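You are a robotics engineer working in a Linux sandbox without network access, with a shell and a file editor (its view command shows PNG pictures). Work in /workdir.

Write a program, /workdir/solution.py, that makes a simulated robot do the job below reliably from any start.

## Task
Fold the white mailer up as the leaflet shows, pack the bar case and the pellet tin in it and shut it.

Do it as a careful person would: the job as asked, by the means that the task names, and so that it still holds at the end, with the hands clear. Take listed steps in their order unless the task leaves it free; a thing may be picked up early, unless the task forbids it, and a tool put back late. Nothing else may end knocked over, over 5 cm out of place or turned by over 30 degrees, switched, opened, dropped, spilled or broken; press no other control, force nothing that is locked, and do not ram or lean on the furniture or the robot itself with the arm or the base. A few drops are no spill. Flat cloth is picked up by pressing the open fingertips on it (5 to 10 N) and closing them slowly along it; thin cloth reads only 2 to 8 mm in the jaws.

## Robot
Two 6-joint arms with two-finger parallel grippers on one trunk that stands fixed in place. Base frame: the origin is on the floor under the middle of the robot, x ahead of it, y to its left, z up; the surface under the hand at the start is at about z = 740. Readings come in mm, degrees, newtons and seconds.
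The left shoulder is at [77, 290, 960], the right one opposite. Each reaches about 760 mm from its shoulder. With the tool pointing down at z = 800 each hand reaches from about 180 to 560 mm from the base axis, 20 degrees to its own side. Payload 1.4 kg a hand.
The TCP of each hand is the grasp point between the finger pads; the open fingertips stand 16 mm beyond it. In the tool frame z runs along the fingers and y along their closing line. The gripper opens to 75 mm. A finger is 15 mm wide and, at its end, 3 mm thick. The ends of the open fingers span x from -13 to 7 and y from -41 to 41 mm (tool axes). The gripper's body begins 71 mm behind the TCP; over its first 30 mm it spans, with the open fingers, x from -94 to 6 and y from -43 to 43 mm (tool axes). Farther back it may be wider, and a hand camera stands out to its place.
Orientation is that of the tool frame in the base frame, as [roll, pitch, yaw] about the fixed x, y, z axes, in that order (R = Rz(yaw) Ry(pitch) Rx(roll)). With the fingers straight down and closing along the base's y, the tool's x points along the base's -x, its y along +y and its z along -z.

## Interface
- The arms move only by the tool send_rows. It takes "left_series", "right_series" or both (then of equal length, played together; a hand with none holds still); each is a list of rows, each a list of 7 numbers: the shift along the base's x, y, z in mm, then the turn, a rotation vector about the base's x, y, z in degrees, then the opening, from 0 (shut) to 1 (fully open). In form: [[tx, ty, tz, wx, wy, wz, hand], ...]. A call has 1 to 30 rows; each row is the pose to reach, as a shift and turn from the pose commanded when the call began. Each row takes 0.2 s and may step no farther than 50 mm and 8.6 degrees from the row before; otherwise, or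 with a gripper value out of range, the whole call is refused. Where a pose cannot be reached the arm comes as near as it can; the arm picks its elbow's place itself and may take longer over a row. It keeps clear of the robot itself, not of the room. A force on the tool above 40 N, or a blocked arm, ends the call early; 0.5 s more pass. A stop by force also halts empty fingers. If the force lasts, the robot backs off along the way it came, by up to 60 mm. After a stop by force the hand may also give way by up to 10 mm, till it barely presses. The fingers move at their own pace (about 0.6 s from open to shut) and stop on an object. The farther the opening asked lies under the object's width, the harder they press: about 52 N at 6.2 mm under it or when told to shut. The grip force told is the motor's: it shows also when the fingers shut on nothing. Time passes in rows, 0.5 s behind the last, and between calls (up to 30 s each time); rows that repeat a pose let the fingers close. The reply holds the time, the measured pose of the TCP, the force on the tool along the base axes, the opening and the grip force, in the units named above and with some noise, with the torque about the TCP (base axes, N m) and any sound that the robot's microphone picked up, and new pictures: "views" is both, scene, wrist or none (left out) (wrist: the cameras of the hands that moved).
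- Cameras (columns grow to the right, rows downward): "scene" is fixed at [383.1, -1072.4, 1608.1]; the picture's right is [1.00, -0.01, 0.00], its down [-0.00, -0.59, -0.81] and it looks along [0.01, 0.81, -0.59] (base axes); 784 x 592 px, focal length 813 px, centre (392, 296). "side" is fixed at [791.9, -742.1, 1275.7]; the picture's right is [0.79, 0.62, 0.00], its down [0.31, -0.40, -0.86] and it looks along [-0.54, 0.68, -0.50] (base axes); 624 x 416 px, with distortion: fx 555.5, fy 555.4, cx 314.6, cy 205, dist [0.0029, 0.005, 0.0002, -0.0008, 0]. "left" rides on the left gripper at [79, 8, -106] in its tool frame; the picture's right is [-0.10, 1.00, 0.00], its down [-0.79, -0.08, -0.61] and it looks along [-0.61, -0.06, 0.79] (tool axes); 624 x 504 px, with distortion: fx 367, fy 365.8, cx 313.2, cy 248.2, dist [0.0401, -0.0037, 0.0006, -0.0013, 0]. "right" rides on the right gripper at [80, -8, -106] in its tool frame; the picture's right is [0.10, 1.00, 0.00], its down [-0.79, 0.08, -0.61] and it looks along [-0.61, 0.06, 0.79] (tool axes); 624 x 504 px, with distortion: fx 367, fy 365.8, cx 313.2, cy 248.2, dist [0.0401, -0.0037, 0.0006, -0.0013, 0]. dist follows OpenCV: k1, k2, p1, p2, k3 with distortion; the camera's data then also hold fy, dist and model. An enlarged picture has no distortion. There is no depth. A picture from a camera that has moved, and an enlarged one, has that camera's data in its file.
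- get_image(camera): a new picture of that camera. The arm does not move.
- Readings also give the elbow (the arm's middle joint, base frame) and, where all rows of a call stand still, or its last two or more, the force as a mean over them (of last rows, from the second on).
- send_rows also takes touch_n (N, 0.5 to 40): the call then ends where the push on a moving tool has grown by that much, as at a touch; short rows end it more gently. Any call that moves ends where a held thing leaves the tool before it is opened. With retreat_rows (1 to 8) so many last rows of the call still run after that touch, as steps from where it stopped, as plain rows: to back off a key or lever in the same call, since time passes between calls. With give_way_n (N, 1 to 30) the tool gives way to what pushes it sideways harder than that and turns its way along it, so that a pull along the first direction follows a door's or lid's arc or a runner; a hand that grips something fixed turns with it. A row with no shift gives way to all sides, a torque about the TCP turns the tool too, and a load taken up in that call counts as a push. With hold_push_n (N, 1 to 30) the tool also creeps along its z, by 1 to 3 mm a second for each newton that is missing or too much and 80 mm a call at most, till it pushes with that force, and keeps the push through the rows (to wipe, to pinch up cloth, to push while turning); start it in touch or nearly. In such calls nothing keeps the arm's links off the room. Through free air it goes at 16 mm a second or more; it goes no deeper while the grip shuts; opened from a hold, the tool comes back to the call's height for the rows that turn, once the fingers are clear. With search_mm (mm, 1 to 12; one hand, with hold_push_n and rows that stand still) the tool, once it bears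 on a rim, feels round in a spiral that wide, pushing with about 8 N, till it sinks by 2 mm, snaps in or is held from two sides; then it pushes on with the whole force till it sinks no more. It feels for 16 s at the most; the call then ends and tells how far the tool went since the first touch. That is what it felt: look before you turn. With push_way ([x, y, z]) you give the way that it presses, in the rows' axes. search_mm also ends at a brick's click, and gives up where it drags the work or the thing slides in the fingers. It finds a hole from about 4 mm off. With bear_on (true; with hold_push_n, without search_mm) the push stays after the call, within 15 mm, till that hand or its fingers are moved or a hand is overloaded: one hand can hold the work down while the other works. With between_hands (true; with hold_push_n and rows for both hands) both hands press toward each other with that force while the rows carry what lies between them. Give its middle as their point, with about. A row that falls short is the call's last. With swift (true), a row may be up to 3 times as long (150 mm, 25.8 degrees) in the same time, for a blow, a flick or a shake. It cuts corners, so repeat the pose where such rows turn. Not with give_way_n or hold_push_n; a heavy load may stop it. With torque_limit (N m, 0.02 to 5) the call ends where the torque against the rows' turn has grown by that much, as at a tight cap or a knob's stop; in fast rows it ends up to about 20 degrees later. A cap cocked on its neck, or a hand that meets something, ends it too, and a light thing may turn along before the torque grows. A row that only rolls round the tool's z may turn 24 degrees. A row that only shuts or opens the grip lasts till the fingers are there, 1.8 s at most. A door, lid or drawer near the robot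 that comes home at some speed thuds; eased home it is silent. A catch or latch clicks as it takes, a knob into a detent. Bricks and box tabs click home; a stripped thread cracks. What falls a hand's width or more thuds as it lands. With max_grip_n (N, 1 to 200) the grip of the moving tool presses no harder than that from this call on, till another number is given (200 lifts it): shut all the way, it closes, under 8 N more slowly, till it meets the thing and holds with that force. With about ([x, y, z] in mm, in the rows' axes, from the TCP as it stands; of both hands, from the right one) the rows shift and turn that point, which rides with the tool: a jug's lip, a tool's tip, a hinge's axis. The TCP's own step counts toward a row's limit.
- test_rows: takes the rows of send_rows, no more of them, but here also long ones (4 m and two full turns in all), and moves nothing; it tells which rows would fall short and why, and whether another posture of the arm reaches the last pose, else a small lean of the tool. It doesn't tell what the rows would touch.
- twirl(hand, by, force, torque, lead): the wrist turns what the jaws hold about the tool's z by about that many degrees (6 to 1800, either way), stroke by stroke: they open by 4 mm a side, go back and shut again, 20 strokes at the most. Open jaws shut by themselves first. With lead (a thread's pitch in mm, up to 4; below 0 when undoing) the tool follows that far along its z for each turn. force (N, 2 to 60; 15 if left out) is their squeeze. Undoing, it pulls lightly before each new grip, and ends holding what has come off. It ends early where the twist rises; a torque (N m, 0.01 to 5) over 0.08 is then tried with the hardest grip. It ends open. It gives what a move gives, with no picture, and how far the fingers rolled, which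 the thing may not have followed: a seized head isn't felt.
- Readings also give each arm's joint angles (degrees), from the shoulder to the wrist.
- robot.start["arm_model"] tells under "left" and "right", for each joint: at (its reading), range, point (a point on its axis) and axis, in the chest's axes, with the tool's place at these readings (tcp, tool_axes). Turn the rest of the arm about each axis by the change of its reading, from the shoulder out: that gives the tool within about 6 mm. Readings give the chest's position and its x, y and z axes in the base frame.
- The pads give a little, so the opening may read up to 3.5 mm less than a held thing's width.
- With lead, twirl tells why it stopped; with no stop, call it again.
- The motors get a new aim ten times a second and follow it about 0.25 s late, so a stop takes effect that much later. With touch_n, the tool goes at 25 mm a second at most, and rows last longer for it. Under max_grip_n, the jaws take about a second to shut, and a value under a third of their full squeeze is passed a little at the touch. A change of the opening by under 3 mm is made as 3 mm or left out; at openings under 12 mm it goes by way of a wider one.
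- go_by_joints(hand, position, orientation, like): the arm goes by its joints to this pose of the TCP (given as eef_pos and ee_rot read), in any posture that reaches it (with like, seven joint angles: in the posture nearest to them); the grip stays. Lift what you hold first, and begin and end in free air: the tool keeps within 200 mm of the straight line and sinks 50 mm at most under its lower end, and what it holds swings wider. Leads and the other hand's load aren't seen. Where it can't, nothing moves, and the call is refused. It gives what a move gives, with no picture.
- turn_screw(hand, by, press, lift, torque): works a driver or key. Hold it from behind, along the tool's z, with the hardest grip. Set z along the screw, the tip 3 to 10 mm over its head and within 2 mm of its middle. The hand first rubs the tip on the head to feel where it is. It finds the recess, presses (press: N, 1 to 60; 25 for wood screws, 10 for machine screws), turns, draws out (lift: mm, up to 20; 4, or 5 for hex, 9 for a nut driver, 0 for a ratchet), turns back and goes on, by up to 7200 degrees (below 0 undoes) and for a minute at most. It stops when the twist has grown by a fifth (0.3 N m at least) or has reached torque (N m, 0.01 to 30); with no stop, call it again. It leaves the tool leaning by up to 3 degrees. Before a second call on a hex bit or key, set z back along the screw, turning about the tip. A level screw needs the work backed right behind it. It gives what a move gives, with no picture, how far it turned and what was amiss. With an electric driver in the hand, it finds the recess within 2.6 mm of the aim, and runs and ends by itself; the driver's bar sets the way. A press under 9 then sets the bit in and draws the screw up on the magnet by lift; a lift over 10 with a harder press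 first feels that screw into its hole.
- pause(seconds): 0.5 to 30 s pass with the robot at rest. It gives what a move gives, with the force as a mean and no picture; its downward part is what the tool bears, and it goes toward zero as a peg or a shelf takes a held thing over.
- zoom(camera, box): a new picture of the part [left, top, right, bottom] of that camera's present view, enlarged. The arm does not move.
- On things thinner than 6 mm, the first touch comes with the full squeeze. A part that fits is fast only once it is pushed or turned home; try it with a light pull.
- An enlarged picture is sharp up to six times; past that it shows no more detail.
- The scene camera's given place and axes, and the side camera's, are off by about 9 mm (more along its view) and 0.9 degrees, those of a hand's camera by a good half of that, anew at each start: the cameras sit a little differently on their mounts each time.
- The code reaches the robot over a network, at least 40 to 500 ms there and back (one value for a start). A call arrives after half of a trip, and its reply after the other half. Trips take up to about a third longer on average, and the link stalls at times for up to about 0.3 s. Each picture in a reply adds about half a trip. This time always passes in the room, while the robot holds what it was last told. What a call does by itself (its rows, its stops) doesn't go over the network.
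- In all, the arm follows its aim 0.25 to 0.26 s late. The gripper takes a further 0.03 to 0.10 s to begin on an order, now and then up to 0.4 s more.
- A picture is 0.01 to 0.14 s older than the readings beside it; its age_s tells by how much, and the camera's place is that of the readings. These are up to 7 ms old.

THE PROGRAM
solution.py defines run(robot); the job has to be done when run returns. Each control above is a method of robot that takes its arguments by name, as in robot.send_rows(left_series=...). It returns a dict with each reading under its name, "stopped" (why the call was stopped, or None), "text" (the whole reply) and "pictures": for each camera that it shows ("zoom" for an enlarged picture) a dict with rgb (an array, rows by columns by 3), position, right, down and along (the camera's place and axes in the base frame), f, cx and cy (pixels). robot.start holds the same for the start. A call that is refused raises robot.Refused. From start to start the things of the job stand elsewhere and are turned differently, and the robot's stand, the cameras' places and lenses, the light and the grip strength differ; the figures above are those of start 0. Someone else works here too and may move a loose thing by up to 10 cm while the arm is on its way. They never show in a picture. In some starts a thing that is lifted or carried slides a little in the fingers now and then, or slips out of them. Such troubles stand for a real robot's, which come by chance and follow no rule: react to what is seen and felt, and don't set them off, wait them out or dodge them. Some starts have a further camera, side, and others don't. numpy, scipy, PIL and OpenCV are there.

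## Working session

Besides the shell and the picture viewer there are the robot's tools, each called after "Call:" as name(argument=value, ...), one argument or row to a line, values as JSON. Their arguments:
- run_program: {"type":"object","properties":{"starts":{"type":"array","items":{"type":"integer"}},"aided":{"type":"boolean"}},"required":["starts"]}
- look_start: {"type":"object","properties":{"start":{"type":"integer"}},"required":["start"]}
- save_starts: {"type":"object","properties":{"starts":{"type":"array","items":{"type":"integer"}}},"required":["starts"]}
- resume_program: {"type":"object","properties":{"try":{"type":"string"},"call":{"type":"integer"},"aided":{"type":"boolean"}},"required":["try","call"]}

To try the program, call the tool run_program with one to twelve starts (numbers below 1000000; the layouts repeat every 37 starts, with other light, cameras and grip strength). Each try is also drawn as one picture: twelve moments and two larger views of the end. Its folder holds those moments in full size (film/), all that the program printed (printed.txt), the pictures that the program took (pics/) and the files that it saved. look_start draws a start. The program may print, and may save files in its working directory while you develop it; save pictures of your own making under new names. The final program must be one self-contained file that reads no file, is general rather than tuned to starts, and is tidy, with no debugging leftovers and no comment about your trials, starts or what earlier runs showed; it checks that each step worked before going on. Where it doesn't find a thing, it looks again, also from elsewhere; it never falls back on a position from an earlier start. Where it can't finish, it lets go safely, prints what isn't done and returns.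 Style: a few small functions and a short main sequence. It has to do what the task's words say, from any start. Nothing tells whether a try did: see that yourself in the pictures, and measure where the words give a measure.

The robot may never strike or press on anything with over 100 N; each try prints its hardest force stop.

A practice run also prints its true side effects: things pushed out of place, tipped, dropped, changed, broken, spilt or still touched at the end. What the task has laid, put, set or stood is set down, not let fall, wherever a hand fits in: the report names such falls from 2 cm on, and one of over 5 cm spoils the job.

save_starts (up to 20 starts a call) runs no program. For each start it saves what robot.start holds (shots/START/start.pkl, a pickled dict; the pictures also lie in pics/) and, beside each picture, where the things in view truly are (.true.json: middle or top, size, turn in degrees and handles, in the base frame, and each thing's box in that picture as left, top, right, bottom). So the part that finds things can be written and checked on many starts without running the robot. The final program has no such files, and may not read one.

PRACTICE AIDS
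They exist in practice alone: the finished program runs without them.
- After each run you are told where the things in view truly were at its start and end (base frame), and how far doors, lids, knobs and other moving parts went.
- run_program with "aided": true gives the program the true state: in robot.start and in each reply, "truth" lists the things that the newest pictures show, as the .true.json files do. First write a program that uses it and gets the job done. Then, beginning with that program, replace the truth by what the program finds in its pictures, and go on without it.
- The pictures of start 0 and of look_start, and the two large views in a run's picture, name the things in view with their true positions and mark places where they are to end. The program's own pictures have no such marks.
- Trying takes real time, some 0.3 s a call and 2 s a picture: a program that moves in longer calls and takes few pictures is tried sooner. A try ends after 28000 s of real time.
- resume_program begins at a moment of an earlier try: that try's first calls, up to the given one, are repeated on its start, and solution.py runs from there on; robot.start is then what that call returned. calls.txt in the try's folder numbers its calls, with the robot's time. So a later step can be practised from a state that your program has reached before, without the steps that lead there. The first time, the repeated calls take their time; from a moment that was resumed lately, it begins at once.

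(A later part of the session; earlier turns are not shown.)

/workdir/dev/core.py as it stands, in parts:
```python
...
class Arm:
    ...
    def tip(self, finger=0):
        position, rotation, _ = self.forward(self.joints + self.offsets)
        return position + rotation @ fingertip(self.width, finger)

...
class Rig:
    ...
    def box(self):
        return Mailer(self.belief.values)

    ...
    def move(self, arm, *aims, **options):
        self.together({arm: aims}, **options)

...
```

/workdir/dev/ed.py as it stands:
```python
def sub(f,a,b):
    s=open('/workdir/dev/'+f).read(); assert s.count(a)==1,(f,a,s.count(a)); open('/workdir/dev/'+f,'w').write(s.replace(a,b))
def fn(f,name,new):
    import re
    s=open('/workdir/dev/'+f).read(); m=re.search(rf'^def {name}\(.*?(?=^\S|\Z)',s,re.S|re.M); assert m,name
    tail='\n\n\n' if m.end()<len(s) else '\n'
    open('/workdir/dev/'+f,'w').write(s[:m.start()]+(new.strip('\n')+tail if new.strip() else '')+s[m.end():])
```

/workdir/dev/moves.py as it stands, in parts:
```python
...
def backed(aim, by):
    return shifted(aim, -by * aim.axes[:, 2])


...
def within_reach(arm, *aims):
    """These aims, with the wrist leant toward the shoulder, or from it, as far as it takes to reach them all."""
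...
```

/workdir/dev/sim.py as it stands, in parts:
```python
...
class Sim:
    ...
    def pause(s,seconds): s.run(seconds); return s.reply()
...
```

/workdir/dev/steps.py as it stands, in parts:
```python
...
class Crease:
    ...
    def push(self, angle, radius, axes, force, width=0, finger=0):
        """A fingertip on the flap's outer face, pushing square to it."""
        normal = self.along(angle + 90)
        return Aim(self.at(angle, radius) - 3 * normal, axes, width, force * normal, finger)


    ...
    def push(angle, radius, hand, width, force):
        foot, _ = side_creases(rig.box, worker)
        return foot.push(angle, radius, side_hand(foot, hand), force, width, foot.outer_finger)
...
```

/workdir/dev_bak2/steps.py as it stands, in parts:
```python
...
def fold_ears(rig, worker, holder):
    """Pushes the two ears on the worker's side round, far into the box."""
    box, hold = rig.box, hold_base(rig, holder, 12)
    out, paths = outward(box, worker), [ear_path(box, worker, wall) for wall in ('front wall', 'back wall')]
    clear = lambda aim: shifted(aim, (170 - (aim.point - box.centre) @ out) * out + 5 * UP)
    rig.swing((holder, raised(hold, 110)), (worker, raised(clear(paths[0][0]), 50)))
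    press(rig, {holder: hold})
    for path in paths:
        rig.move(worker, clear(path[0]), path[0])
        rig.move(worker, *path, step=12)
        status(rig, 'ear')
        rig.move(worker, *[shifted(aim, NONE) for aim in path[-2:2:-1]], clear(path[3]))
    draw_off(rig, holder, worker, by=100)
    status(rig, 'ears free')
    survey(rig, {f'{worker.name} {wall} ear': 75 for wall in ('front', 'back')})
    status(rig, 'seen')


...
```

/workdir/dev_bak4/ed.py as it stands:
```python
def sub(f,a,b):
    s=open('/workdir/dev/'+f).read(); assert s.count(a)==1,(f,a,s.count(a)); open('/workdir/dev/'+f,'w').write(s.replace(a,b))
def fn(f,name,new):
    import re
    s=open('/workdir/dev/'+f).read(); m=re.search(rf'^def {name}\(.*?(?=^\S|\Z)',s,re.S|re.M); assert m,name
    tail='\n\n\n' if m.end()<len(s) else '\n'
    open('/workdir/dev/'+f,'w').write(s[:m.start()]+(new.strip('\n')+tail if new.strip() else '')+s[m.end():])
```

```bash
cd /workdir/dev && cat moves.py job.py main.py devrun.py mk.py final.py
```

```text
# ---------------------------------------------------------------- moves

def shifted(aim, by):
    return aim._replace(point=aim.point + by, force=NONE, torque=NONE)


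def raised(aim, by):
    return shifted(aim, by * UP)


def backed(aim, by):
    return shifted(aim, -by * aim.axes[:, 2])


def level(v):
    return unit(vec(v[0], v[1], 0))


def within_reach(arm, *aims):
    """These aims, with the wrist leant toward the shoulder, or from it, as far as it takes to reach them all."""
    axis = np.cross(UP, arm.pivots[0] - aims[0].point)
    for tilt in sorted(range(-20, 46, 5), key=abs):
        leant = [aim._replace(axes=turn(axis, tilt) @ aim.axes) for aim in aims]
        if all(map(arm.reaches, leant)):
            return leant
    return aims


def press(rig, aims, height=30):
    """Brings each arm down from above and leans it on its aim."""
    rig.together({arm: [*(raised(aim, z) for z in (height, 15, 8, 3, 0)), aim._replace(force=aim.force / 2), aim] for arm, aim in aims.items()})


def lift_off(rig, *arms, by=40):
    rig.together({arm: [raised(arm.aim, 2), raised(arm.aim, by)] for arm in arms})


def draw_off(rig, *arms, by=70):
    """Takes the hands up from the work and apart."""
    rig.together({arm: [raised(arm.aim, 2), raised(arm.aim, by), *within_reach(arm, shifted(arm.aim, vec(0, 60 * arm.side, by + 20)))] for arm in arms}, step=45)


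def let_go(rig):
    """Lowers what a hand carries till it rests on something, opens the fingers a little, and draws both hands back and up."""
    for arm in sorted(rig.arms, key=lambda arm: -arm.aim.force[2]):
        if arm.aim.width == 0 and arm.width > 30:
            with suppress(Failed):
                rig.move(arm, raised(arm.present_aim(), TABLE + 2 - arm.tip()[2]), step=5, touch_n=8)
        aim = arm.present_aim()._replace(width=min(75, arm.width + 20))
        height = max(0, TABLE + 130 - backed(aim, 45).point[2])
        with suppress(Failed):
            rig.move(arm, aim, hold=1, max_grip_n=200)
            if height:
                rig.move(arm, *within_reach(arm, backed(aim, 45)), *within_reach(arm, raised(backed(aim, 45), height)), step=20)


def watch_aim(rig, arm):
    """High up on the arm's own side of the mailer, with the camera looking across it."""
    box = rig.box
    x, y, _ = np.mean([box.on(name, *np.mean(panel[3], 0)) for name, panel in PANELS.items()], 0)
    own = vec(0, arm.side, 0)
    return within_reach(arm, Aim(vec(np.clip(x, 300, 430), y + 150 * arm.side, TABLE + 255), tool(own, own, 8), 75))[0]


def look(rig, arm):
    view = View(rig.robot.get_image(camera=arm.name)['pictures'][arm.name], arm)
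    rig.belief.begin(view)
    return view


def fit(belief, views, guesses, creases, doubt):
    """The best belief that these views lead to from any of these guesses, with these creases free, and its merit."""
    folds, fits = [3 + HINGES.index(name) for name in HINGES if name in creases], []
    for guess in [*guesses, scan_folds(views, guesses[0], folds[::-1], 6)] if folds else guesses:
        fine = deepcopy(belief)
        if doubt:
            fine.forget(fine.BOX, guess[fine.BOX], np.r_[doubt, doubt, doubt / 4, np.where(abs(guess[fine.BOX][3:]) > 4, 3, 0.5)])
        fine.forget(folds, guess[folds], 10)
        rough = deepcopy(fine)
        rough.update(views, guess, (20, 12, 8, 5))
        fine.update(views, scan_folds(views, rough.values, folds), (8, 6, 4, 3, 3))
        fits.append((fine, merit(views, fine.values)))
    belief, score = max(fits, key=lambda fitted: fitted[1])
    for view in views:
        belief.place_camera(view)
    return belief, score


def track(rig, views, expected, doubt, turns=0):
    """Fits the belief to these views, if they show the mailer. It may have slid by doubt and turned by turns, and the
    creases named in expected may have been folded, most likely to these angles."""
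    likely = rig.belief.values.copy()
    likely[[3 + HINGES.index(name) for name in expected]] = list(expected.values())
    guesses = np.array([likely + share * (rig.belief.values - likely) for share in ((0, 0.45, 1) if expected else (0,))])
    if turns:
        for guess in guesses:
            guess[:3] = max((match_mailer(view, guess, np.arange(-turns, turns + 1, 2), 60 + 3 * doubt) for view in views), key=lambda m: m[0])[1]
    belief, score = fit(rig.belief, views, guesses, expected, doubt)
    astray = [hinge for name, sought, met in zip(PANELS, *support(views, belief.values)) if sought - 1.6 * met > 6
              for hinge in lineage(name)[:2] if hinge.endswith(tuple(FOLD_RANGES))]
    if astray and abs(belief.values[belief.BOX][3:]).max() > 10:
        other, better = fit(rig.belief, views, [np.r_[belief.values[belief.BOX], guesses[0, len(belief.BOX):]]], [*expected, *astray], doubt)
        status(rig, f'astray {sorted({_short(n) for n in astray})} {score:.0f} {better:.0f}')
        belief = other if better > score + 8 else belief
    for view in views:
        belief.place_camera(view)
    sought, met = support(views, belief.values).sum(1)
    shown = met > max(50, 0.6 * sought)
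    status(rig, f'met {met:.0f}/{sought:.0f}', not shown)
    if shown:
        rig.belief = belief
    for view in views:
        rig.belief.place_camera(view)
    return shown


def scene_view(rig):
    return View(rig.robot.get_image(camera='scene')['pictures']['scene'])


def spot_mailer(rig):
    """Finds the mailer roughly, anywhere on the table, with the scene camera."""
    shape = np.r_[400, 0, 0, rig.belief.values[3:]]
    rig.belief.forget(rig.belief.PLACE, match_mailer(scene_view(rig), shape, np.arange(0, 360, 4), 300)[1], (60, 60, 10))


def survey(rig, expected={}, doubt=10):
    """Looks at the mailer from both sides; if it is not there, seeks it from afar and looks again."""
    for _ in range(3):
        rig.swing(*[(arm, watch_aim(rig, arm)) for arm in rig.arms])
        rig.views = [look(rig, arm) for arm in rig.arms]
        if track(rig, rig.views, expected, doubt) or track(rig, rig.views, expected, 40, 90):
            return
        rig.swing(*[(arm, rest_aim(arm)) for arm in rig.arms])
        spot_mailer(rig)
    raise Failed('the mailer was lost from sight')


def find_blank(rig):
    """Finds the blank and the table's edge, and learns where the hands truly are by looking in several postures."""
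    spot_mailer(rig)
    shown = 0
    for camera, tilt, height in (90, 8, 255), (130, 35, 130), (180, 0, 130), (180, 52, 70):
        x, y, _ = rig.box.at(0, 50)
        rig.swing(*[(arm, *within_reach(arm, Aim(vec(np.clip(x - 30, 300, 420), y + (100 + height / 5) * arm.side, TABLE + height),
                                                 tool(heading(camera * arm.side), vec(0, arm.side, 0), tilt), 75))) for arm in rig.arms])
        shown += sum(track(rig, [look(rig, arm)], {}, 0, 14) for arm in rig.arms)
    survey(rig, doubt=0)
    if shown < 6:
        raise Failed('too few pictures showed it')
    rig.station = np.clip(table_edge(rig.views) + 78, 360, 410)
    status(rig, f'station {rig.station} shown {shown}')


def rest_aim(arm):
    return Aim(vec(340, 330 * arm.side, 930), tool(heading(180), vec(0, arm.side, 0), 10), 75)


def find_item(rig, arm, item, place):
    """Looks for the item with the hand's camera: at place, where it was last seen, and then all over the arm's side."""
    spots = [(x, y * arm.side) for y in (330, 150, 480) for x in (400, 580, 280)]
    for x, y, *_ in [place] * (place is not None) + spots:
        home = arm.pivots[0] - (x, y, arm.pivots[0][2])
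        rig.swing((arm, Aim(vec(x, y, TABLE + 185) + max(70, np.linalg.norm(home) - 400) * unit(home), tool(home), 75)))
        found = match_item(look(rig, arm), item, (x, y), 170, rig.box)
        if found is not None:
            return found
    raise Failed(f'the {item.name} was not found')


def plan_grasp(arm, item, place):
    """A grasp across the item that the arm can reach, if possible with a slight lean toward the camera, or None."""
    home = level(arm.pivots[0] - place)
    cameras = [heading(place[2] + a) for a in (range(0, 360, 15) if item is TIN else (0, 180))]
    for tilt in 15, 5, 25, -5, -15, 30, -30:
        for camera in sorted(cameras, key=lambda c: -c @ home):
            aim = Aim(vec(place[0], place[1], TABLE + 2 + abs(tilt) / 8), tool(camera, camera, tilt), 75)
            if arm.reaches(aim) and arm.reaches(backed(aim, 80)):
                return aim


def draw_near(rig, arm, item, place):
    """Hooks a finger over the far edge of the item and draws it toward the shoulder."""
    home = level(arm.pivots[0] - place)
    edge = vec(place[0], place[1], TABLE + 3) - home * (20 + max(item.solid @ turn(UP, place[2]).T @ -home))
    aim = Aim(edge, tool(home, home, 44), 0)
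    rig.swing((arm, raised(aim, 50)))
    rig.move(arm, aim, aim._replace(point=edge + 150 * home, force=2 * home - 2 * UP), step=15)
    lift_off(rig, arm, by=60)
    return place + 130 * home


def holds(arm, item):
    return abs(arm.width - item.width + 1) < 5


def grip_item(rig, arm, item):
    rig.move(arm, arm.aim._replace(width=0), hold=4, max_grip_n=25)
    return holds(arm, item)


def pick_up(rig, arm, item, place):
    """Grips the item where it lies."""
    for _ in range(6):
        place = find_item(rig, arm, item, place)
        aim = plan_grasp(arm, item, place)
        if aim is None:
            place = draw_near(rig, arm, item, place)
            continue
        rig.swing((arm, backed(aim, 80)))
        closer = match_item(look(rig, arm), item, place, 15, rig.box)
        status(rig, f'{item.name} {place.round()} {closer}')
        if closer is None or abs((closer[2] - place[2] + 90) % 180 - 90) > 8:
            continue
        aim = shifted(aim, (closer - place) * (1, 1, 0))
        rig.move(arm, backed(aim, 30), backed(aim, 8), aim)
        if grip_item(rig, arm, item):
            return
        rig.move(arm, aim, raised(aim, 60))
    raise Failed(f'the {item.name} could not be picked up')


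def set_down(rig, arm, item, aim, width=75):
    rig.move(arm, raised(aim, 6), aim._replace(force=-2 * UP), step=15)
    if not holds(arm, item):
        raise Failed('it slipped from the fingers')
    rig.move(arm, aim._replace(width=width), hold=2, max_grip_n=200)


def park(rig, arm, item):
    """Moves the item, just above the table, out to where it is not in the way of the folding."""
    pick_up(rig, arm, item, match_item(scene_view(rig), item, (430, 300 * arm.side), 330, rig.box))
    grasp, spot = arm.aim, vec(max(380, rig.station - 15), 480 * arm.side, arm.aim.point[2])
    here, there = (np.degrees(np.arctan2(*(p - arm.pivots[0])[1::-1])) for p in (grasp.point, spot))
    aim = grasp._replace(point=spot, axes=turn(UP, there - here) @ grasp.axes)
    rig.move(arm, raised(grasp, 13), step=7)
    rig.move(arm, raised(aim, 13), step=25)
    set_down(rig, arm, item, aim)
    lift_off(rig, arm, by=70)
    rig.swing((arm, watch_aim(rig, arm)))
    rig.parked[item.name] = spot


def pinch_path(arm, places, own, other):
    """Aims for a fingertip that pushes into one corner of the blank, toward the other hand, as it goes through these places."""
    for side in 1, -1:
        path = []
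        for before, box in zip(places[:1] + places, places):
            inward, way = unit(box.at(*other) - box.at(*own)), box.at(*own) - before.at(*own)
            force = 1.5 * way / (np.linalg.norm(way) + 2) + inward - 2.5 * UP
            path += within_reach(arm, Aim(box.at(*own) + 8 * inward, tool(side * arm.side * np.cross(inward, UP)), 0, force))
            if inward[1] * arm.side > -0.55 or not arm.reaches(path[-1]):
                break
        else:
            return path


def plan_slide(rig, goal):
    """The two hands' paths that take the blank as far as they can toward this x, y and yaw, and where it then lies."""
    start, folds = rig.belief.values[:3], rig.belief.values[3:]
    for share in 1, 0.7, 0.4:
        places = [Mailer(np.r_[start + s * (goal - start), folds]) for s in np.linspace(0, share, 7)]
        for corners in sorted(CORNERS, key=lambda pair: -min(box.at(*corner)[0] for corner in pair for box in places)):
            corners = sorted(corners, key=lambda corner: -rig.box.at(*corner)[1])
            paths = {arm: pinch_path(arm, places, *corners[::arm.side]) for arm in rig.arms}
            if all(paths.values()):
                return paths, start + share * (goal - start)
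    raise Failed('the blank lies out of reach')


def line_up(rig):
    """Pinches the blank between the two hands, by two inner corners, and slides it."""
    paths, end = plan_slide(rig, blank_goal(rig))
    across = unit(paths[rig.left][0].point - paths[rig.right][0].point)
    outside = {arm: path[0]._replace(point=path[0].point + 21 * arm.side * across, force=-2.5 * UP) for arm, path in paths.items()}
    rig.swing(*[(arm, raised(aim, 50)) for arm, aim in outside.items()])
    press(rig, outside)
    rig.together({arm: path[:1] for arm, path in paths.items()}, step=12)
    status(rig, 'pinched')
    rig.together({arm: [*path[1:], path[-1]._replace(force=-UP)] for arm, path in paths.items()}, step=20)
    rig.belief.values[:3] = end
    status(rig, 'carried')
    draw_off(rig, *rig.arms)


def blank_goal(rig):
    """Before the robot, with the lid to the left or the right."""
    yaw = 180 * round(rig.box.yaw / 180)
    return vec(np.clip(rig.box.centre[0] - 15, rig.station - 20, 410), -40 * cos(yaw), yaw)


def lined_up(rig):
    return (abs(rig.belief.values[:3] - blank_goal(rig)) < (30, 45, 7)).all()


# ---------------------------------------------------------------- the job

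# Something to do, with what else it takes; the folds that it should leave; the test of whether it is done;
# and the steps that have to be done anew before it, should they no longer hold.
Step = namedtuple('Step', 'name action arguments expected done needs', defaults=[()])


def stand(angle, *creases):
    return lambda rig: all(rig.box.folds[crease] > angle for crease in creases)


def packed(item, off_centre, foremost, hindmost):
    """The hand has set the item down in the box, and the pictures do not show it outside these bounds."""
    def test(rig):
        if item.name + ' set down' not in rig.felt:
            return False
        place = match_packed(rig.views, item, rig.box)
        status(rig, f'packed {None if place is None else place.round()}')
        return place is None or abs(place[0]) < off_centre and foremost < place[1] < hindmost
    return test


def is_shut(rig):
    return 'lid home' in rig.felt and rig.box.folds['lid'] > 75


def while_open(step):
    return step._replace(done=lambda rig: rig.box.folds['lid'] > 30 or step.done(rig))


def opening_steps(left, right):
    steps = [Step('find the blank', find_blank, (), None, lambda rig: rig.station is not None)]
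    for arm, item in (left, CASE), (right, TIN):
        steps.append(Step(f'clear the {item.name} away', park, (arm, item), None, lambda rig, item=item: item.name in rig.parked))
    ears = lambda wall: {f'{side} {wall} ear': -17 for side in ('left', 'right')}
    return steps + [
        Step('line the blank up', line_up, (), {}, lined_up),
        Step('fold the front wall', fold_front, (), {'front wall': 88, 'lid': 15} | ears('front'), stand(76, 'front wall')),
        Step('fold the back wall', fold_back, (), {'front wall': 82, 'back wall': 84, 'lid': -22} | ears('back'), stand(74, 'back wall')),
        Step('turn the box to the robot', face_box, (), {}, faced(20, 7))]


def side_steps(left, right):
    ears, walls = [], []
    for worker, holder in (right, left), (left, right):
        pair = [f'{worker.name} {wall} ear' for wall in ('front', 'back')]
        parts = [f'{worker.name} {part}' for part in ('outer wall', 'wall top', 'inner wall')]
        ears.append(Step(f'fold the {worker.name} ears', fold_ears, (worker, holder),
                         dict.fromkeys(pair, 85) | {'front wall': 79, 'back wall': 72}, stand(72, *pair)))
        walls.append(Step(f'fold the {worker.name} side wall', fold_side, (worker, holder),
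                          dict.fromkeys([*parts, 'front wall', 'back wall'], 88), stand(78, parts[0])))
    return ears + walls


def packing_steps(left, right):
    return [Step('pack the bar case', pack_case, (left,), {}, packed(CASE, 10, -4, 40)),
            Step('shove the bar case to the back', shove_case, (left,), {}, packed(CASE, 25, 28, 40)),
            Step('pack the pellet tin', pack_tin, (right,), {}, packed(TIN, 30, -22, 40))]


def lid_steps(left, right):
    flaps = [Step('fold the tuck flap', fold_tuck, (right, left), {'tuck flap': 55, 'lid': -22}, stand(42, 'tuck flap'))]
    for worker, holder in (right, left), (left, right):
        wing = worker.name + ' lid wing'
        flaps.append(Step(f'fold the {wing}', fold_wing, (worker, holder), {wing: 95, 'lid': -20}, stand(91, wing)))
    return flaps + [Step('shut the lid', shut_lid, (right, left), {'lid': 88, 'tuck flap': 90}, is_shut, tuple(map(while_open, flaps)))]


def job(left, right):
    """The steps, in the leaflet's order."""
    in_reach = while_open(Step('bring the box back within reach', face_box, (), {}, faced(55, 15)))
    later = side_steps(left, right) + packing_steps(left, right) + lid_steps(left, right)
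    return opening_steps(left, right) + [step._replace(needs=(in_reach, *step.needs)) for step in later]


def carry_out(rig, step):
    """Does a step and looks at the outcome, again and again till it is done."""
    tries = 0
    while not step.done(rig):
        if (tries := tries + 1) > TRIES:
            raise Failed(f'it was not possible to {step.name}')
        for need in step.needs:
            carry_out(rig, need)
        try:
            step.action(rig, *step.arguments)
        except Failed as trouble:
            print(f'Trying to {step.name}, {trouble}.')
            status(rig, 'trouble')
            let_go(rig)
        if step.expected is not None:
            survey(rig, step.expected)
            status(rig, 'seen')


def run(robot):
    rig = Rig(robot)
    steps = job(*rig.arms)
    try:
        while steps:
            carry_out(rig, steps[0])
            del steps[0]
        print('The mailer is folded, packed and shut.')
    except Failed as trouble:
        let_go(rig)
        print(f'Giving up: {trouble}. Not done: {"; ".join(step.name for step in steps)}.')


# ---------------------------------------------------------------- development only: checkpoints
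import base64, pickle, traceback, zlib


def dump(rig):
    arms = [{k: tuple(v) if k == 'aim' else v for k, v in a.__dict__.items()} for a in rig.arms]
    return pickle.dumps(dict(belief=rig.belief.__dict__, parked=rig.parked, felt=rig.felt, station=rig.station, arms=arms))


def restore(robot, state):
    state, rig = pickle.loads(state), Rig.__new__(Rig)
    rig.robot, rig.belief, rig.parked, rig.clicks = robot, Belief(), state['parked'], 0
    rig.felt = state.get('felt') or {x + ' set down' for x in state.get('packed', ())} | {x + ' side rolled' for x in state.get('rolled', ())}
    rig.station, rig.views = state.get('station', 360), []
    rig.belief.__dict__.update(state['belief'])
    rig.arms = rig.left, rig.right = Arm.__new__(Arm), Arm.__new__(Arm)
    for a, d in zip(rig.arms, state['arms']):
        a.__dict__.update(d)
        a.aim = Aim(*a.aim)
    return rig


def do(rig, index):
    carry_out(rig, job(*rig.arms)[index])


class LogRobot:
    def __init__(s, r, n):
        s._r, s.start, s.Refused, s.n, s.states = r, r.start, r.Refused, n, {}
        s.log = [('start', {}, s._strip(r.start), n)]

    def _strip(s, r):
        r = dict(r)
        if 'pictures' in r:
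            r['pictures'] = {c: {k: v for k, v in p.items() if k != 'rgb'} for c, p in r['pictures'].items()}
        return r

    def __getattr__(s, n):
        f = getattr(s._r, n)

        def call(**k):
            r = f(**k)
            s.n += 1
            s.log.append((n, k, s._strip(r), s.n))
            _take(r)
            return r
        return call


SURVEYS, _track = [], track


def track(rig, views, *args):
    if not SURVEYS or SURVEYS[-1]['n'] != rig.robot.n:
        SURVEYS.append(dict(n=rig.robot.n, state=dump(rig), args=args, truth={k: v['now'] for k, v in TRUTH.items() if 'now' in v},
                            views=[(v.arm.name, {**v.lens, 'rgb': cv2.imencode('.png', v.lens['rgb'])[1]}) for v in views]))
    return _track(rig, views, *args)


def run(robot):
    robot = LogRobot(robot, CALL)
    rig = restore(robot, zlib.decompress(base64.b64decode(STATE))) if STATE else Rig(robot)
    try:
        for step in STEPS:
            eval(step)
            robot.states[robot.n] = dump(rig)
            say(f'== {robot.n} {step}')
    except Failed as e:
        print('FAILED', step, e)
    except Exception:
        print(traceback.format_exc()[-600:])
    finally:
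        pickle.dump((robot.log, robot.states, SURVEYS), open('log.pkl', 'wb'))
"""mk.py [try call] 'step; step' -> solution.py (development build)"""
import sys,pickle,base64,zlib,os,py_compile
os.chdir('/workdir/dev'); a=sys.argv[1:]
src=''.join(open(f).read() for f in('core.py','model.py','see.py','moves.py','steps.py','job.py','debug.py','devrun.py','x.py')); state,call='',0
if len(a)==3:
    call=int(a[1]); state=base64.b64encode(zlib.compress(pickle.load(open(f'../runs/{a[0]}/log.pkl','rb'))[1][call])).decode()
import re; a[-1]=re.sub(r'(\d+)\.\.(\d+)',lambda m:';'.join(f'do(rig,{i})' for i in range(int(m[1]),int(m[2])+1)),a[-1])
steps=[x.strip() for x in a[-1].split(';')]; steps=[x.replace(',R',',rig.right').replace(',L',',rig.left') if '(' in x else x+'(rig)' for x in steps]
open('../solution.py','w').write(src+f'\nSTATE, CALL, STEPS, QUIET = {state!r}, {call}, {steps!r}, {not call}\n'); py_compile.compile('../solution.py',doraise=True)
"""final.py : the self-contained program -> solution.py"""
import re,os,py_compile
os.chdir('/workdir/dev')
s=''.join(open(f).read() for f in('core.py','model.py','see.py','moves.py','steps.py','job.py','main.py'))
s=re.sub(r'^ *status\(rig, .*\n','',s,flags=re.M); assert 'status' not in s
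open('../solution.py','w').write(s); py_compile.compile('../solution.py',doraise=True); print(len(s.split('\n')),'lines')
```

```bash
cd /workdir/dev && diff ../dev_bak4/steps.py steps.py | tail -80; cat rt.py
```

```text
>         straddle_side(rig, worker, holder)
294,297c305,308
<         raise_side(rig, worker, holder, foot)
<         roll_side(rig, worker, holder, top)
<         rig.rolled.add(worker.name)
<     latch_side(rig, worker, top)
---
>         raise_side(rig, worker, holder)
>         roll_side(rig, worker)
>         rig.felt.add(worker.name + ' side rolled')
>     latch_side(rig, worker)
319c330
<     rig.packed.discard(item.name)
---
>     rig.felt.discard(item.name + ' set down')
339c350
<     rig.packed.add(CASE.name)
---
>     rig.felt.add(CASE.name + ' set down')
365c376
<     rig.packed.add(TIN.name)
---
>     rig.felt.add(TIN.name + ' set down')
379c390
<     return Aim(box.at(0, -9, 3) + 45 * out, turn(box.x, 12) @ tool(out, out, 22), 0, -13 * UP)
---
>     return Aim(box.at(0, -7, 3) + 45 * out, turn(box.x, 19) @ tool(out, out, 25), 0, -11 * UP)
406c417
<     """Grips a wing and rolls it forward; then pushes it on with one finger, the other behind the lid, and pinches it flat."""
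---
>     """Grips a wing and rolls it forward; then pushes it on with one finger, the other behind the lid, and pinches it nearly flat."""
438,442c449
<     for a in path[:2], path[2:4], path[4:]:
<         rig.move(worker, *a, step=12)
<         status(rig, 'wing')
<     rig.move(worker, push(176, upright, 0, 0), hold=4, max_grip_n=20)
<     rig.robot.pause(seconds=6)
---
>     rig.move(worker, *path, push(172, upright, 0, 8), hold=5, step=12)
445c452
<     rig.move(worker, push(150, upright, 0, 35), push(120, upright, 0, 65), last, *within_reach(worker, backed(last, 50)), step=25, max_grip_n=200)
---
>     rig.move(worker, push(150, upright, 0, 35), push(120, upright, 0, 65), last, *within_reach(worker, backed(last, 50)), step=25)
455c462
<     front = -np.sign(hand(0)[:, 1] @ box.y)
---
>     front, start = -np.sign(hand(0)[:, 1] @ box.y), box.folds['lid']
459a467,471
> 
>     def check(slack):
>         status(rig, 'lid')
>         if worker.tip(worker.aim.finger)[2] > worker.aim.point[2] + slack:
>             raise Failed('the lid does not come down')
463c475
<     first = on_tuck(box.folds['lid'], box.folds['tuck flap'], 0, 0)._replace(point=rig.box.on('tuck flap', 0, 258, -4))
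---
>     first = on_tuck(start, box.folds['tuck flap'], 0, 0)._replace(point=rig.box.on('tuck flap', 0, 258, -4))
465,466c477,478
<     rig.move(worker, first, *[on_tuck(*stage) for stage in ((-5, 66, 0, 1), (10, 76, 0, 2), (24, 82, 0.5, 2.5), (36, 84, 1, 2.5)) if stage[0] > box.folds['lid']], step=12)
<     status(rig, 'down')
---
>     rig.move(worker, first, *[on_tuck(*stage) for stage in ((-5, 66, 0, 1), (10, 76, 0, 2), (24, 82, 0.5, 2.5), (36, 84, 1, 2.5)) if stage[0] > start], step=12)
>     check(14)
468d479
<     status(rig, 'backed')
470,471c481,482
<         rig.together({worker: [on_tuck(max(lid, box.folds['lid'] - 6), tuck, force, 2.5)], holder: [backing(0, force)]}, step=8)
<         status(rig, f'tuck {lid}')
---
>         rig.together({worker: [on_tuck(max(lid, start - 6), tuck, force, 2.5)], holder: [backing(0, force)]}, step=8)
>         check(18)
473c484
<     status(rig, 'home')
---
>     check(10)
476d486
<     status(rig, 'home')
477a488,489
>     check(9)
>     rig.felt.add('lid home')
"""rt.py <in state|x,y,yaw[,hinge=..]> <out state> 'steps' [view] : replica run"""
import sys,time
from sim import *
from sim import HINGES as SH
import sim
exec(''.join(open(f).read() for f in('core.py','model.py','see.py','moves.py','steps.py','job.py','debug.py','x.py')))
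exec(open('devrun.py').read().split('class LogRobot')[0])
a=sys.argv
import re; a[3]=re.sub(r'(\d+)\.\.(\d+)',lambda m:';'.join(f'do(rig,{i})' for i in range(int(m[1]),int(m[2])+1)),a[3])
if ',' in a[1]:
    b,h=eval(f'(lambda *a,**k:(a,k))({a[1]})'); s=Sim(box=b,case=(380,480,100),tin=(380,-480),edge=min(b[0]-130,270),err=0.05,seed=1); s.set_hinges(**h); rig=Rig(s); rig.belief.values[:3]=b
    rig.belief.spread*=.01; rig.station=b[0]; rig.parked={CASE.name:vec(380,480,0),TIN.name:vec(380,-480,0)}
    for k,v in h.items(): rig.belief.values[3+HINGES.index(k.replace('_',' '))]=v
    rig.swing(*[(x,watch_aim(rig,x)) for x in rig.arms])
else:
    s=Sim(edge=230,err=0.05,seed=1); s.load(f'/tmp/{a[1]}.sim'); rig=restore(s,open(f'/tmp/{a[1]}.rig','rb').read())
s.views=eval(a[4]) if len(a)>4 else [((-520,0,200),(0,0,60))]; L,R=rig.arms
try:
    for x in a[3].split(';'): eval(x.strip() if '(' in x else x.strip()+'(rig)')
except Failed as e: print('FAILED',e)
finally:
    s.snap('end'); s.film(4,n=16); s.save(f'/tmp/{a[2]}.sim'); open(f'/tmp/{a[2]}.rig','wb').write(dump(rig))
```

```bash
cd /workdir/dev && export OMP_NUM_THREADS=1 && python3 - <<'E'
from ed import *
sub('steps.py',"""    rig.move(worker, *path, push(172, upright, 0, 8), hold=5, step=12)
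""","""    rig.move(worker, *path, step=12)
    rig.move(worker, push(176, upright, 0, 0), hold=4, max_grip_n=20)
    rig.robot.pause(seconds=6)
""")
sub('steps.py',"*within_reach(worker, backed(last, 50)), step=25)","*within_reach(worker, backed(last, 50)), step=25, max_grip_n=200)")
sub('steps.py',"pinches it nearly flat.","pinches it flat.")
E
time python3 rt.py packed x '14..17' 2>&1 | tail -40; cat debug.py
```

```text
gripped: box 361,4,-89 FW82 BW85 lid-20 RFE80 RBE81 ROW85 RWT63 RIW83 LFE80 LBE81 LOW86 LWT78 LIW86 | at360,3,-89 FW84 BW87 lid-14 TF2 RFE90 RBE90 ROW90 RWT90 RIW90 LFE90 LBE90 LOW90 LWT90 LIW90 @b-1,31,10,0 @p2,-16,10 | L -45,-8,5 e -0,-1,2 F 1,0,-17 | R 36,93,189 e 1,0,1 F -2,-4,-1 w3
rolled: at361,4,-89 BW84 lid-41 TF107 @b-0,31,10,0 @p3,-16,10 | R 35,110,147 e -0,-4,1 F -3,1,-4 w3
let go: lid-24 TF55 RLW-1 | R 110,110,157 e 0,0,1 F 1,-3,1 w40
seen: box 362,4,-89 FW82 BW85 lid-20 TF55 RFE79 RBE81 ROW85 RWT62 RIW83 LFE80 LBE81 LOW86 LWT77 LIW85 | lid-19 RLW-0
gripped: at361,4,-88 BW87 lid-10 RLW1 @b0,31,10,0 @p2,-16,10 | R 110,68,118 e -1,-2,2 F -1,-2,-1 w3
rolled: at362,4,-88 BW85 lid-7 RLW90 @b-1,30,10,0 @p2,-17,10 | R 86,48,124 e -1,1,3 F -4,2,-1 w3
let go: BW84 lid-19 RLW45 | R 151,26,165 e 0,0,2 F 1,-2,-1 w45
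pinched: BW88 lid-8 RLW179 @b-1,31,10,0 @p1,-16,10 | R 58,64,119 e 7,-1,1 F -6,1,-2 w3
let go: BW84 lid-19 RLW102 | R 132,44,157 e 1,1,2 F 1,2,1
seen: box 363,4,-88 FW82 BW85 lid-19 TF55 RFE80 RBE81 RLW96 ROW86 RWT61 RIW83 LFE80 LBE81 LOW87 LWT76 LIW85 | RLW99
gripped: BW87 lid-10 LLW1 | L -110,68,118 e 0,-2,2 F 1,-3,-1 w3 | R 45,-8,5 e -0,-1,2 F -1,0,-17
rolled: BW84 lid-7 LLW90 | L -85,47,124 e 1,-0,3 F 4,2,-2 w3
let go: lid-19 LLW45 | L -151,27,165 e 0,0,1 F -2,-2,-1 w45
pinched: at363,4,-89 BW88 lid-8 LLW180 @b-0,31,10,1 @p3,-17,10 | L -58,64,119 e -7,-1,1 F 6,2,-2 w3
let go: at363,4,-88 BW84 lid-19 LLW102 @b0,31,10,0 @p2,-17,10 | L -132,44,156 e -1,1,1 F -1,2,1
seen: box 364,4,-88 FW82 BW84 lid-19 TF56 RFE80 RBE81 RLW98 ROW86 RWT61 RIW83 LFE80 LBE81 LLW95 LOW88 LWT75 LIW85 | LLW99
lid: BW90 lid38 TF84 | L -192,79,129 e -2,1,-3 F 0,2,1 | R 3,-43,129 e 3,-0,-1 F 2,-2,-3 w50
lid: TF100 | L -0,56,42 e -0,-2,-0 F -0,-7,1 | R 3,-38,121 e 3,5,3 F -1,3,-6 w50
lid: lid42 TF115 | R 3,-33,113 e 3,7,7 F -0,7,-8 w50
lid: BW89 lid51 | R 3,-39,100 e 3,-2,2 F -0,10,-8 w51
lid: lid63 | R 3,-44,81 e 3,-3,-3 F -0,6,-6 w51
lid: lid71 | R 3,-46,67 e 3,-2,-3 F -0,5,-4 w51
lid: BW90 lid91 TF88 | L 1,73,42 e 1,-0,0 F 0,5,-1 | R 3,-6,64 e 3,-0,-9 F -0,2,-5 w50
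lid: at363,4,-89 @b-0,30,10,1 @p3,-17,10 | L -191,80,135 e -1,2,3 F -1,2,1
seen: box 363,4,-88 FW82 BW90 lid81 TF84 RFE80 RBE81 RLW99 ROW86 RWT60 RIW83 LFE80 LBE82 LLW95 LOW89 LWT75 LIW85 | at362,4,-88 lid88 TF91 @b0,31,10,0 @p2,-16,10


# ---------------------------------------------------------------- development only
TRUTH, SEEN, LAST = {}, [None], {}
_note = Rig.note


def say(*words):
    if globals().get('QUIET'):
        print(*words, file=open('status.txt', 'a'))
    else:
        print(*words)


def _take(reply):
    for x in reply.get('truth') or []:
        TRUTH[x['name'].replace('white mailer ', '')] = x


def note(self, reply):
    _take(reply)
    for line in reply['text'].split('\n'):
        if any(word in line for word in ('sound', 'click', 'thud', 'heard')):
            say('  ~', line[:150])
    return _note(self, reply)


Rig.note = note
if 'Sim' in globals():
    _swing = Rig.swing

    def swing(self, *pairs):
        self.robot.free = [arm.name for arm, _ in pairs]
        _swing(self, *pairs)
        self.robot.free = ()
    Rig.swing = swing
_short = lambda n: ''.join(w[0] for w in n.split()).upper() if ' ' in n else n
_f = lambda v: ','.join(f'{x:.0f}' for x in v)


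def status(rig, tag, show=True):
    if not show:
        return
    box = rig.box
    out = [f'{tag}:']
    if not np.array_equal(rig.belief.values[:19].round(), SEEN[0]):
        SEEN[0] = rig.belief.values[:19].round()
        out += [f'box {_f(rig.belief.values[:3])}'] + [f'{_short(k)}{v:.0f}' for k, v in box.folds.items() if abs(v) > 2.5] + ['|']
    if 'white mailer' in TRUTH:
        m = TRUTH['white mailer']
        now = {'at': f"{_f(m['centre'][:2])},{m['yaw']:.0f}", 'tilt': f"{m['tilt']:.0f}", **{_short(k): f"{v['now']:.0f}" for k, v in TRUTH.items() if 'now' in v}}
        R = turn(UP, m['yaw'])
        for k in 'bar case', 'pellet tin':
            if k in TRUTH and np.linalg.norm(d := R.T @ (vec(*TRUTH[k]['centre']) - m['centre'])) < 130:
                now['@' + k[0]] = _f(d) + f",{(TRUTH[k]['yaw'] - m['yaw'] + 90) % 180 - 90:.0f}" * (k == 'bar case') + f" t{TRUTH[k]['tilt']:.0f}" * (TRUTH[k].get('tilt', 0) > 3)
        out += [k + v for k, v in now.items() if v != LAST.get(k, '0') and (k == 'at' or k[0] == '@' or abs(float(v) - float(LAST.get(k, 0))) > 0.5 + ('W' not in k[1:])) and not LAST.update({k: v})]
    for a in rig.arms:
        tip = box.axes.T @ (a.tip(a.aim.finger) - box.centre)
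        if abs(np.r_[tip, a.width] - LAST.get(a.name, 0)).max() > 1.5 and np.linalg.norm(tip) < 290:
            LAST[a.name] = np.r_[tip, a.width]
            out += [f"| {a.name[0].upper()} {_f(tip)} e {_f(box.axes.T @ (a.tip(a.aim.finger) - a.aim.point))} F {_f(box.axes.T @ a.force)}" + f" w{a.width:.0f}" * (0.5 < a.width < 74)]
    say(*out, *(rig.robot.report() if 'Sim' in globals() else ()))
    if 'Sim' in globals():
        rig.robot.snap(tag)
real	0m47.106s
user	0m46.516s
sys	0m0.105s
```

```bash
cd /workdir/dev && export OMP_NUM_THREADS=1 && python3 - <<'E'
from ed import *
sub('steps.py',"""        if worker.tip(worker.aim.finger)[2] > worker.aim.point[2] + slack:
""","""        error = worker.tip(worker.aim.finger) - worker.aim.point
        if max(error[2], error @ box.y) > slack:
""")
E
python3 mk.py '0..17' && cp -r /workdir/dev /workdir/dev_bak5
```

```text
(no output)
```

Call:
run_program(
  starts=[57,64,42,51,45,2,9,17,22,33],
  aided=true,
)

```text
start 57: the program ran to its end; ended at 711 s after 293 calls; force stops 0; side effects: none; picture: runs/032_start57/film.png
truly, at the start (base frame, mm): white mailer middle [466.0, 47.0, 741.0], turned 158.0 degrees; bar case middle [419.0, 293.0, 748.0], turned -116.0 degrees; white mailer inside top [465.0, 43.0, 743.0], turned 158.0 degrees; pellet tin middle [518.0, -259.0, 748.0], turned 48.0 degrees; white mailer tuck flap middle [374.0, -182.0, 741.0], turned to -0.0 degrees (shut 90.0, open 0.0); white mailer lid middle [403.0, -108.0, 741.0], turned to -0.0 degrees (shut 90.0, open 0.0); white mailer left lid wing middle [505.0, -150.0, 741.0], turned to 0.0 degrees (shut 90.0, open 0.0); white mailer right lid wing middle [302.0, -68.0, 741.0], turned to 0.0 degrees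 (shut 90.0, open 0.0); white mailer right front ear middle [387.0, 168.0, 741.0], turned to -0.0 degrees (shut 90.0, open 0.0)
truly, at the end (base frame, mm): white mailer middle [326.0, 4.0, 741.0], turned -78.0 degrees; bar case middle [355.0, 12.0, 751.0], turned 102.0 degrees; white mailer inside top [330.0, 4.0, 743.0], turned -78.0 degrees; pellet tin middle [309.0, -3.0, 751.0], turned 52.0 degrees; white mailer right wall top middle [345.0, -90.0, 803.0], turned to 81.8 degrees (shut 90.0, open 0.0); white mailer left wall top middle [307.0, 97.0, 803.0], turned to 81.0 degrees (shut 90.0, open 0.0); white mailer right lid wing middle [344.0, -77.0, 778.0], turned to 101.6 degrees (shut 90.0, open 0.0); white mailer right outer wall middle [346.0, -93.0, 772.0], turned to 89.6 degrees (shut 90.0, open 0.0); white mailer right inner wall middle [345.0, -86.0, 774.0], turned to 97.5 degrees (shut 90.0, open 0.0); white mailer left lid wing middle [311.0, 85.0, 778.0], turned to 101.8 degrees (shut 90.0, open 0.0); white mailer left back ear middle [336.0, 103.0, 770.0], turned to 89.5 degrees (shut 90.0, open 0.0); white mailer right front ear middle [316.0, -96.0, 771.0], turned to 89.5 degrees (shut 90.0, open 0.0); white mailer left outer wall middle [307.0, 100.0, 772.0], turned to 89.6 degrees (shut 90.0, open 0.0); white mailer left inner wall middle [308.0, 93.0, 774.0], turned to 98.3 degrees (shut 90.0, open 0.0); white mailer right back ear middle [375.0, -84.0, 770.0], turned to 89.5 degrees (shut 90.0, open 0.0); white mailer left front ear middle [277.0, 91.0, 771.0], turned to 89.5 degrees (shut 90.0, open 0.0)
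truly, parts that move: white mailer tuck flap turns from 90 (shut) to 0 (open) degrees: -0 at the start, -1.3 to 115.5 on the way, 88.1 at the end; white mailer lid turns from 90 (shut) to 0 (open) degrees: -0 at the start, -53.8 to 91.5 on the way, 91.5 at the end; white mailer left lid wing turns from 90 (shut) to 0 (open) degrees: 0 at the start, 0 to 172 on the way, 101.8 at the end; white mailer right lid wing turns from 90 (shut) to 0 (open) degrees: 0 at the start, -0.2 to 172 on the way, 101.6 at the end; white mailer right front ear turns from 90 (shut) to 0 (open) degrees: -0 at the start, -57.1 to 172 on the way, 89.5 at the end; white mailer right outer wall turns from 90 (shut) to 0 (open) degrees: -0 at the start, -0.1 to 90.4 on the way, 89.6 at the end; white mailer front wall turns from 90 (shut) to 0 (open) degrees: 0 at the start, 0 to 154.6 on the way, 89.3 at the end; white mailer back wall turns from 90 (shut) to 0 (open) degrees: -0 at the start, -0.2 to 147.3 on the way, 91.1 at the end
Trying to clear the bar case away, a move was stopped: stopped in row 6 (left hand): the held thing left the tool; the commanded pose is now the measured one.

start 64: the program ran to its end; ended at 714 s after 273 calls; force stops 0; side effects: none; picture: runs/032_start64/film.png
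truly, at the start (base frame, mm): white mailer middle [425.0, -40.0, 741.0], turned -76.0 degrees; bar case middle [513.0, 325.0, 748.0], turned 32.0 degrees; white mailer inside top [429.0, -39.0, 743.0], turned -76.0 degrees; pellet tin middle [498.0, -349.0, 748.0], turned -173.0 degrees; white mailer left front ear middle [315.0, 55.0, 741.0], turned to -0.0 degrees (shut 90.0, open 0.0); white mailer left outer wall middle [393.0, 85.0, 741.0], turned to -0.0 degrees (shut 90.0, open 0.0); white mailer left wall top middle [385.0, 118.0, 741.0], turned to 0.0 degrees (shut 90.0, open 0.0); white mailer left inner wall middle [377.0, 150.0, 741.0], turned to 0.0 degrees (shut 90.0, open 0.0); white mailer front wall middle [343.0, -60.0, 741.0], turned to 0.0 degrees (shut 90.0, open 0.0); white mailer left back ear middle [476.0, 96.0, 741.0], turned to 0.0 degrees (shut 90.0, open 0.0); white mailer back wall middle [507.0, -19.0, 741.0], turned to -0.0 degrees (shut 90.0, open 0.0); white mailer left lid wing middle [561.0, 108.0, 741.0], turned to 0.0 degrees (shut 90.0, open 0.0); white mailer right front ear middle [374.0, -175.0, 741.0], turned to -0.0 degrees (shut 90.0, open 0.0); white mailer lid middle [587.0, 2.0, 741.0], turned to -0.0 degrees (shut 90.0, open 0.0); white mailer right outer wall middle [457.0, -165.0, 741.0], turned to -0.0 degrees (shut 90.0, open 0.0); white mailer right back ear middle [535.0, -134.0, 741.0], turned to 0.0 degrees (shut 90.0, open 0.0)
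truly, at the end (base frame, mm): white mailer middle [349.0, 12.0, 741.0], turned -79.0 degrees; bar case middle [378.0, 21.0, 751.0], turned -78.0 degrees; white mailer inside top [353.0, 13.0, 743.0], turned -79.0 degrees; pellet tin middle [331.0, 9.0, 751.0], turned -155.0 degrees; white mailer right wall top middle [368.0, -81.0, 803.0], turned to 81.4 degrees (shut 90.0, open 0.0); white mailer left wall top middle [330.0, 105.0, 803.0], turned to 82.0 degrees (shut 90.0, open 0.0); white mailer right lid wing middle [366.0, -69.0, 778.0], turned to 101.7 degrees (shut 90.0, open 0.0); white mailer right outer wall middle [368.0, -85.0, 772.0], turned to 89.6 degrees (shut 90.0, open 0.0); white mailer right inner wall middle [367.0, -78.0, 774.0], turned to 97.9 degrees (shut 90.0, open 0.0); white mailer right front ear middle [338.0, -87.0, 771.0], turned to 89.5 degrees (shut 90.0, open 0.0); white mailer left lid wing middle [333.0, 93.0, 778.0], turned to 101.8 degrees (shut 90.0, open 0.0); white mailer left back ear middle [359.0, 111.0, 770.0], turned to 89.5 degrees (shut 90.0, open 0.0); white mailer left outer wall middle [329.0, 109.0, 772.0], turned to 89.6 degrees (shut 90.0, open 0.0); white mailer right back ear middle [397.0, -75.0, 770.0], turned to 89.5 degrees (shut 90.0, open 0.0); white mailer left inner wall middle [331.0, 102.0, 773.0], turned to 97.3 degrees (shut 90.0, open 0.0); white mailer lid middle [349.0, 12.0, 800.0], turned to 91.4 degrees (shut 90.0, open 0.0)
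truly, parts that move: white mailer left front ear turns from 90 (shut) to 0 (open) degrees: -0 at the start, -31 to 172 on the way, 89.5 at the end; white mailer left outer wall turns from 90 (shut) to 0 (open) degrees: -0 at the start, -0.1 to 90.4 on the way, 89.6 at the end; white mailer left wall top turns from 90 (shut) to 0 (open) degrees: 0 at the start, 0 to 99.3 on the way, 82 at the end; white mailer left inner wall turns from 90 (shut) to 0 (open) degrees: 0 at the start, 0 to 110.7 on the way, 97.3 at the end; white mailer front wall turns from 90 (shut) to 0 (open) degrees: 0 at the start, 0 to 147.7 on the way, 89.3 at the end; white mailer left back ear turns from 90 (shut) to 0 (open) degrees: 0 at the start, -29.3 to 170.7 on the way, 89.5 at the end; white mailer back wall turns from 90 (shut) to 0 (open) degrees: -0 at the start, -0.2 to 147.3 on the way, 91.1 at the end; white mailer left lid wing turns from 90 (shut) to 0 (open) degrees: 0 at the start, 0 to 172 on the way, 101.8 at the end

start 42: the program ran to its end; ended at 543 s after 231 calls; force stops 0; side effects: none; picture: runs/032_start42/film.png
truly, at the start (base frame, mm): white mailer middle [391.0, -150.0, 741.0], turned -172.0 degrees; bar case middle [364.0, 141.0, 748.0], turned -75.0 degrees; white mailer inside top [392.0, -154.0, 743.0], turned -172.0 degrees; pellet tin middle [284.0, -482.0, 748.0], turned -37.0 degrees; white mailer right front ear middle [262.0, -84.0, 741.0], turned to -0.0 degrees (shut 90.0, open 0.0); white mailer front wall middle [379.0, -67.0, 741.0], turned to 0.0 degrees (shut 90.0, open 0.0); white mailer right outer wall middle [264.0, -168.0, 741.0], turned to -0.0 degrees (shut 90.0, open 0.0); white mailer right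 wall top middle [230.0, -173.0, 741.0], turned to 0.0 degrees (shut 90.0, open 0.0); white mailer right inner wall middle [197.0, -178.0, 741.0], turned to 0.0 degrees (shut 90.0, open 0.0); white mailer left front ear middle [497.0, -51.0, 741.0], turned to -0.0 degrees (shut 90.0, open 0.0); white mailer right back ear middle [286.0, -249.0, 741.0], turned to 0.0 degrees (shut 90.0, open 0.0); white mailer back wall middle [403.0, -234.0, 741.0], turned to -0.0 degrees (shut 90.0, open 0.0); white mailer left outer wall middle [519.0, -132.0, 741.0], turned to -0.0 degrees (shut 90.0, open 0.0); white mailer right lid wing middle [307.0, -331.0, 741.0], turned to 0.0 degrees (shut 90.0, open 0.0); white mailer tuck flap middle [426.0, -394.0, 741.0], turned to -0.0 degrees (shut 90.0, open 0.0); white mailer left wall top middle [553.0, -127.0, 741.0], turned to 0.0 degrees (shut 90.0, open 0.0)
truly, at the end (base frame, mm): white mailer middle [328.0, -7.0, 741.0], turned -92.0 degrees; bar case middle [390.0, 474.0, 748.0], turned -18.0 degrees; white mailer inside top [332.0, -7.0, 743.0], turned -92.0 degrees; pellet tin middle [375.0, -479.0, 748.0], turned -27.0 degrees; white mailer right lid wing middle [397.0, -118.0, 852.0], turned to 1.3 degrees (shut 90.0, open 0.0); white mailer left lid wing middle [404.0, 101.0, 852.0], turned to -0.2 degrees (shut 90.0, open 0.0); white mailer tuck flap middle [427.0, -10.0, 927.0], turned to -1.3 degrees (shut 90.0, open 0.0); white mailer left inner wall middle [331.0, 115.0, 820.0], turned to 20.4 degrees (shut 90.0, open 0.0); white mailer right wall top middle [325.0, -102.0, 803.0], turned to 82.4 degrees (shut 90.0, open 0.0); white mailer left wall top middle [332.0, 131.0, 791.0], turned to 52.2 degrees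 (shut 90.0, open 0.0); white mailer lid middle [401.0, -9.0, 852.0], turned to -17.9 degrees (shut 90.0, open 0.0); white mailer right outer wall middle [325.0, -105.0, 772.0], turned to 89.6 degrees (shut 90.0, open 0.0); white mailer right inner wall middle [325.0, -98.0, 773.0], turned to 96.8 degrees (shut 90.0, open 0.0); white mailer right back ear middle [356.0, -103.0, 771.0], turned to 89.5 degrees (shut 90.0, open 0.0); white mailer left back ear middle [361.0, 88.0, 771.0], turned to 87.3 degrees (shut 90.0, open 0.0); white mailer left outer wall middle [331.0, 112.0, 765.0], turned to 48.9 degrees (shut 90.0, open 0.0)
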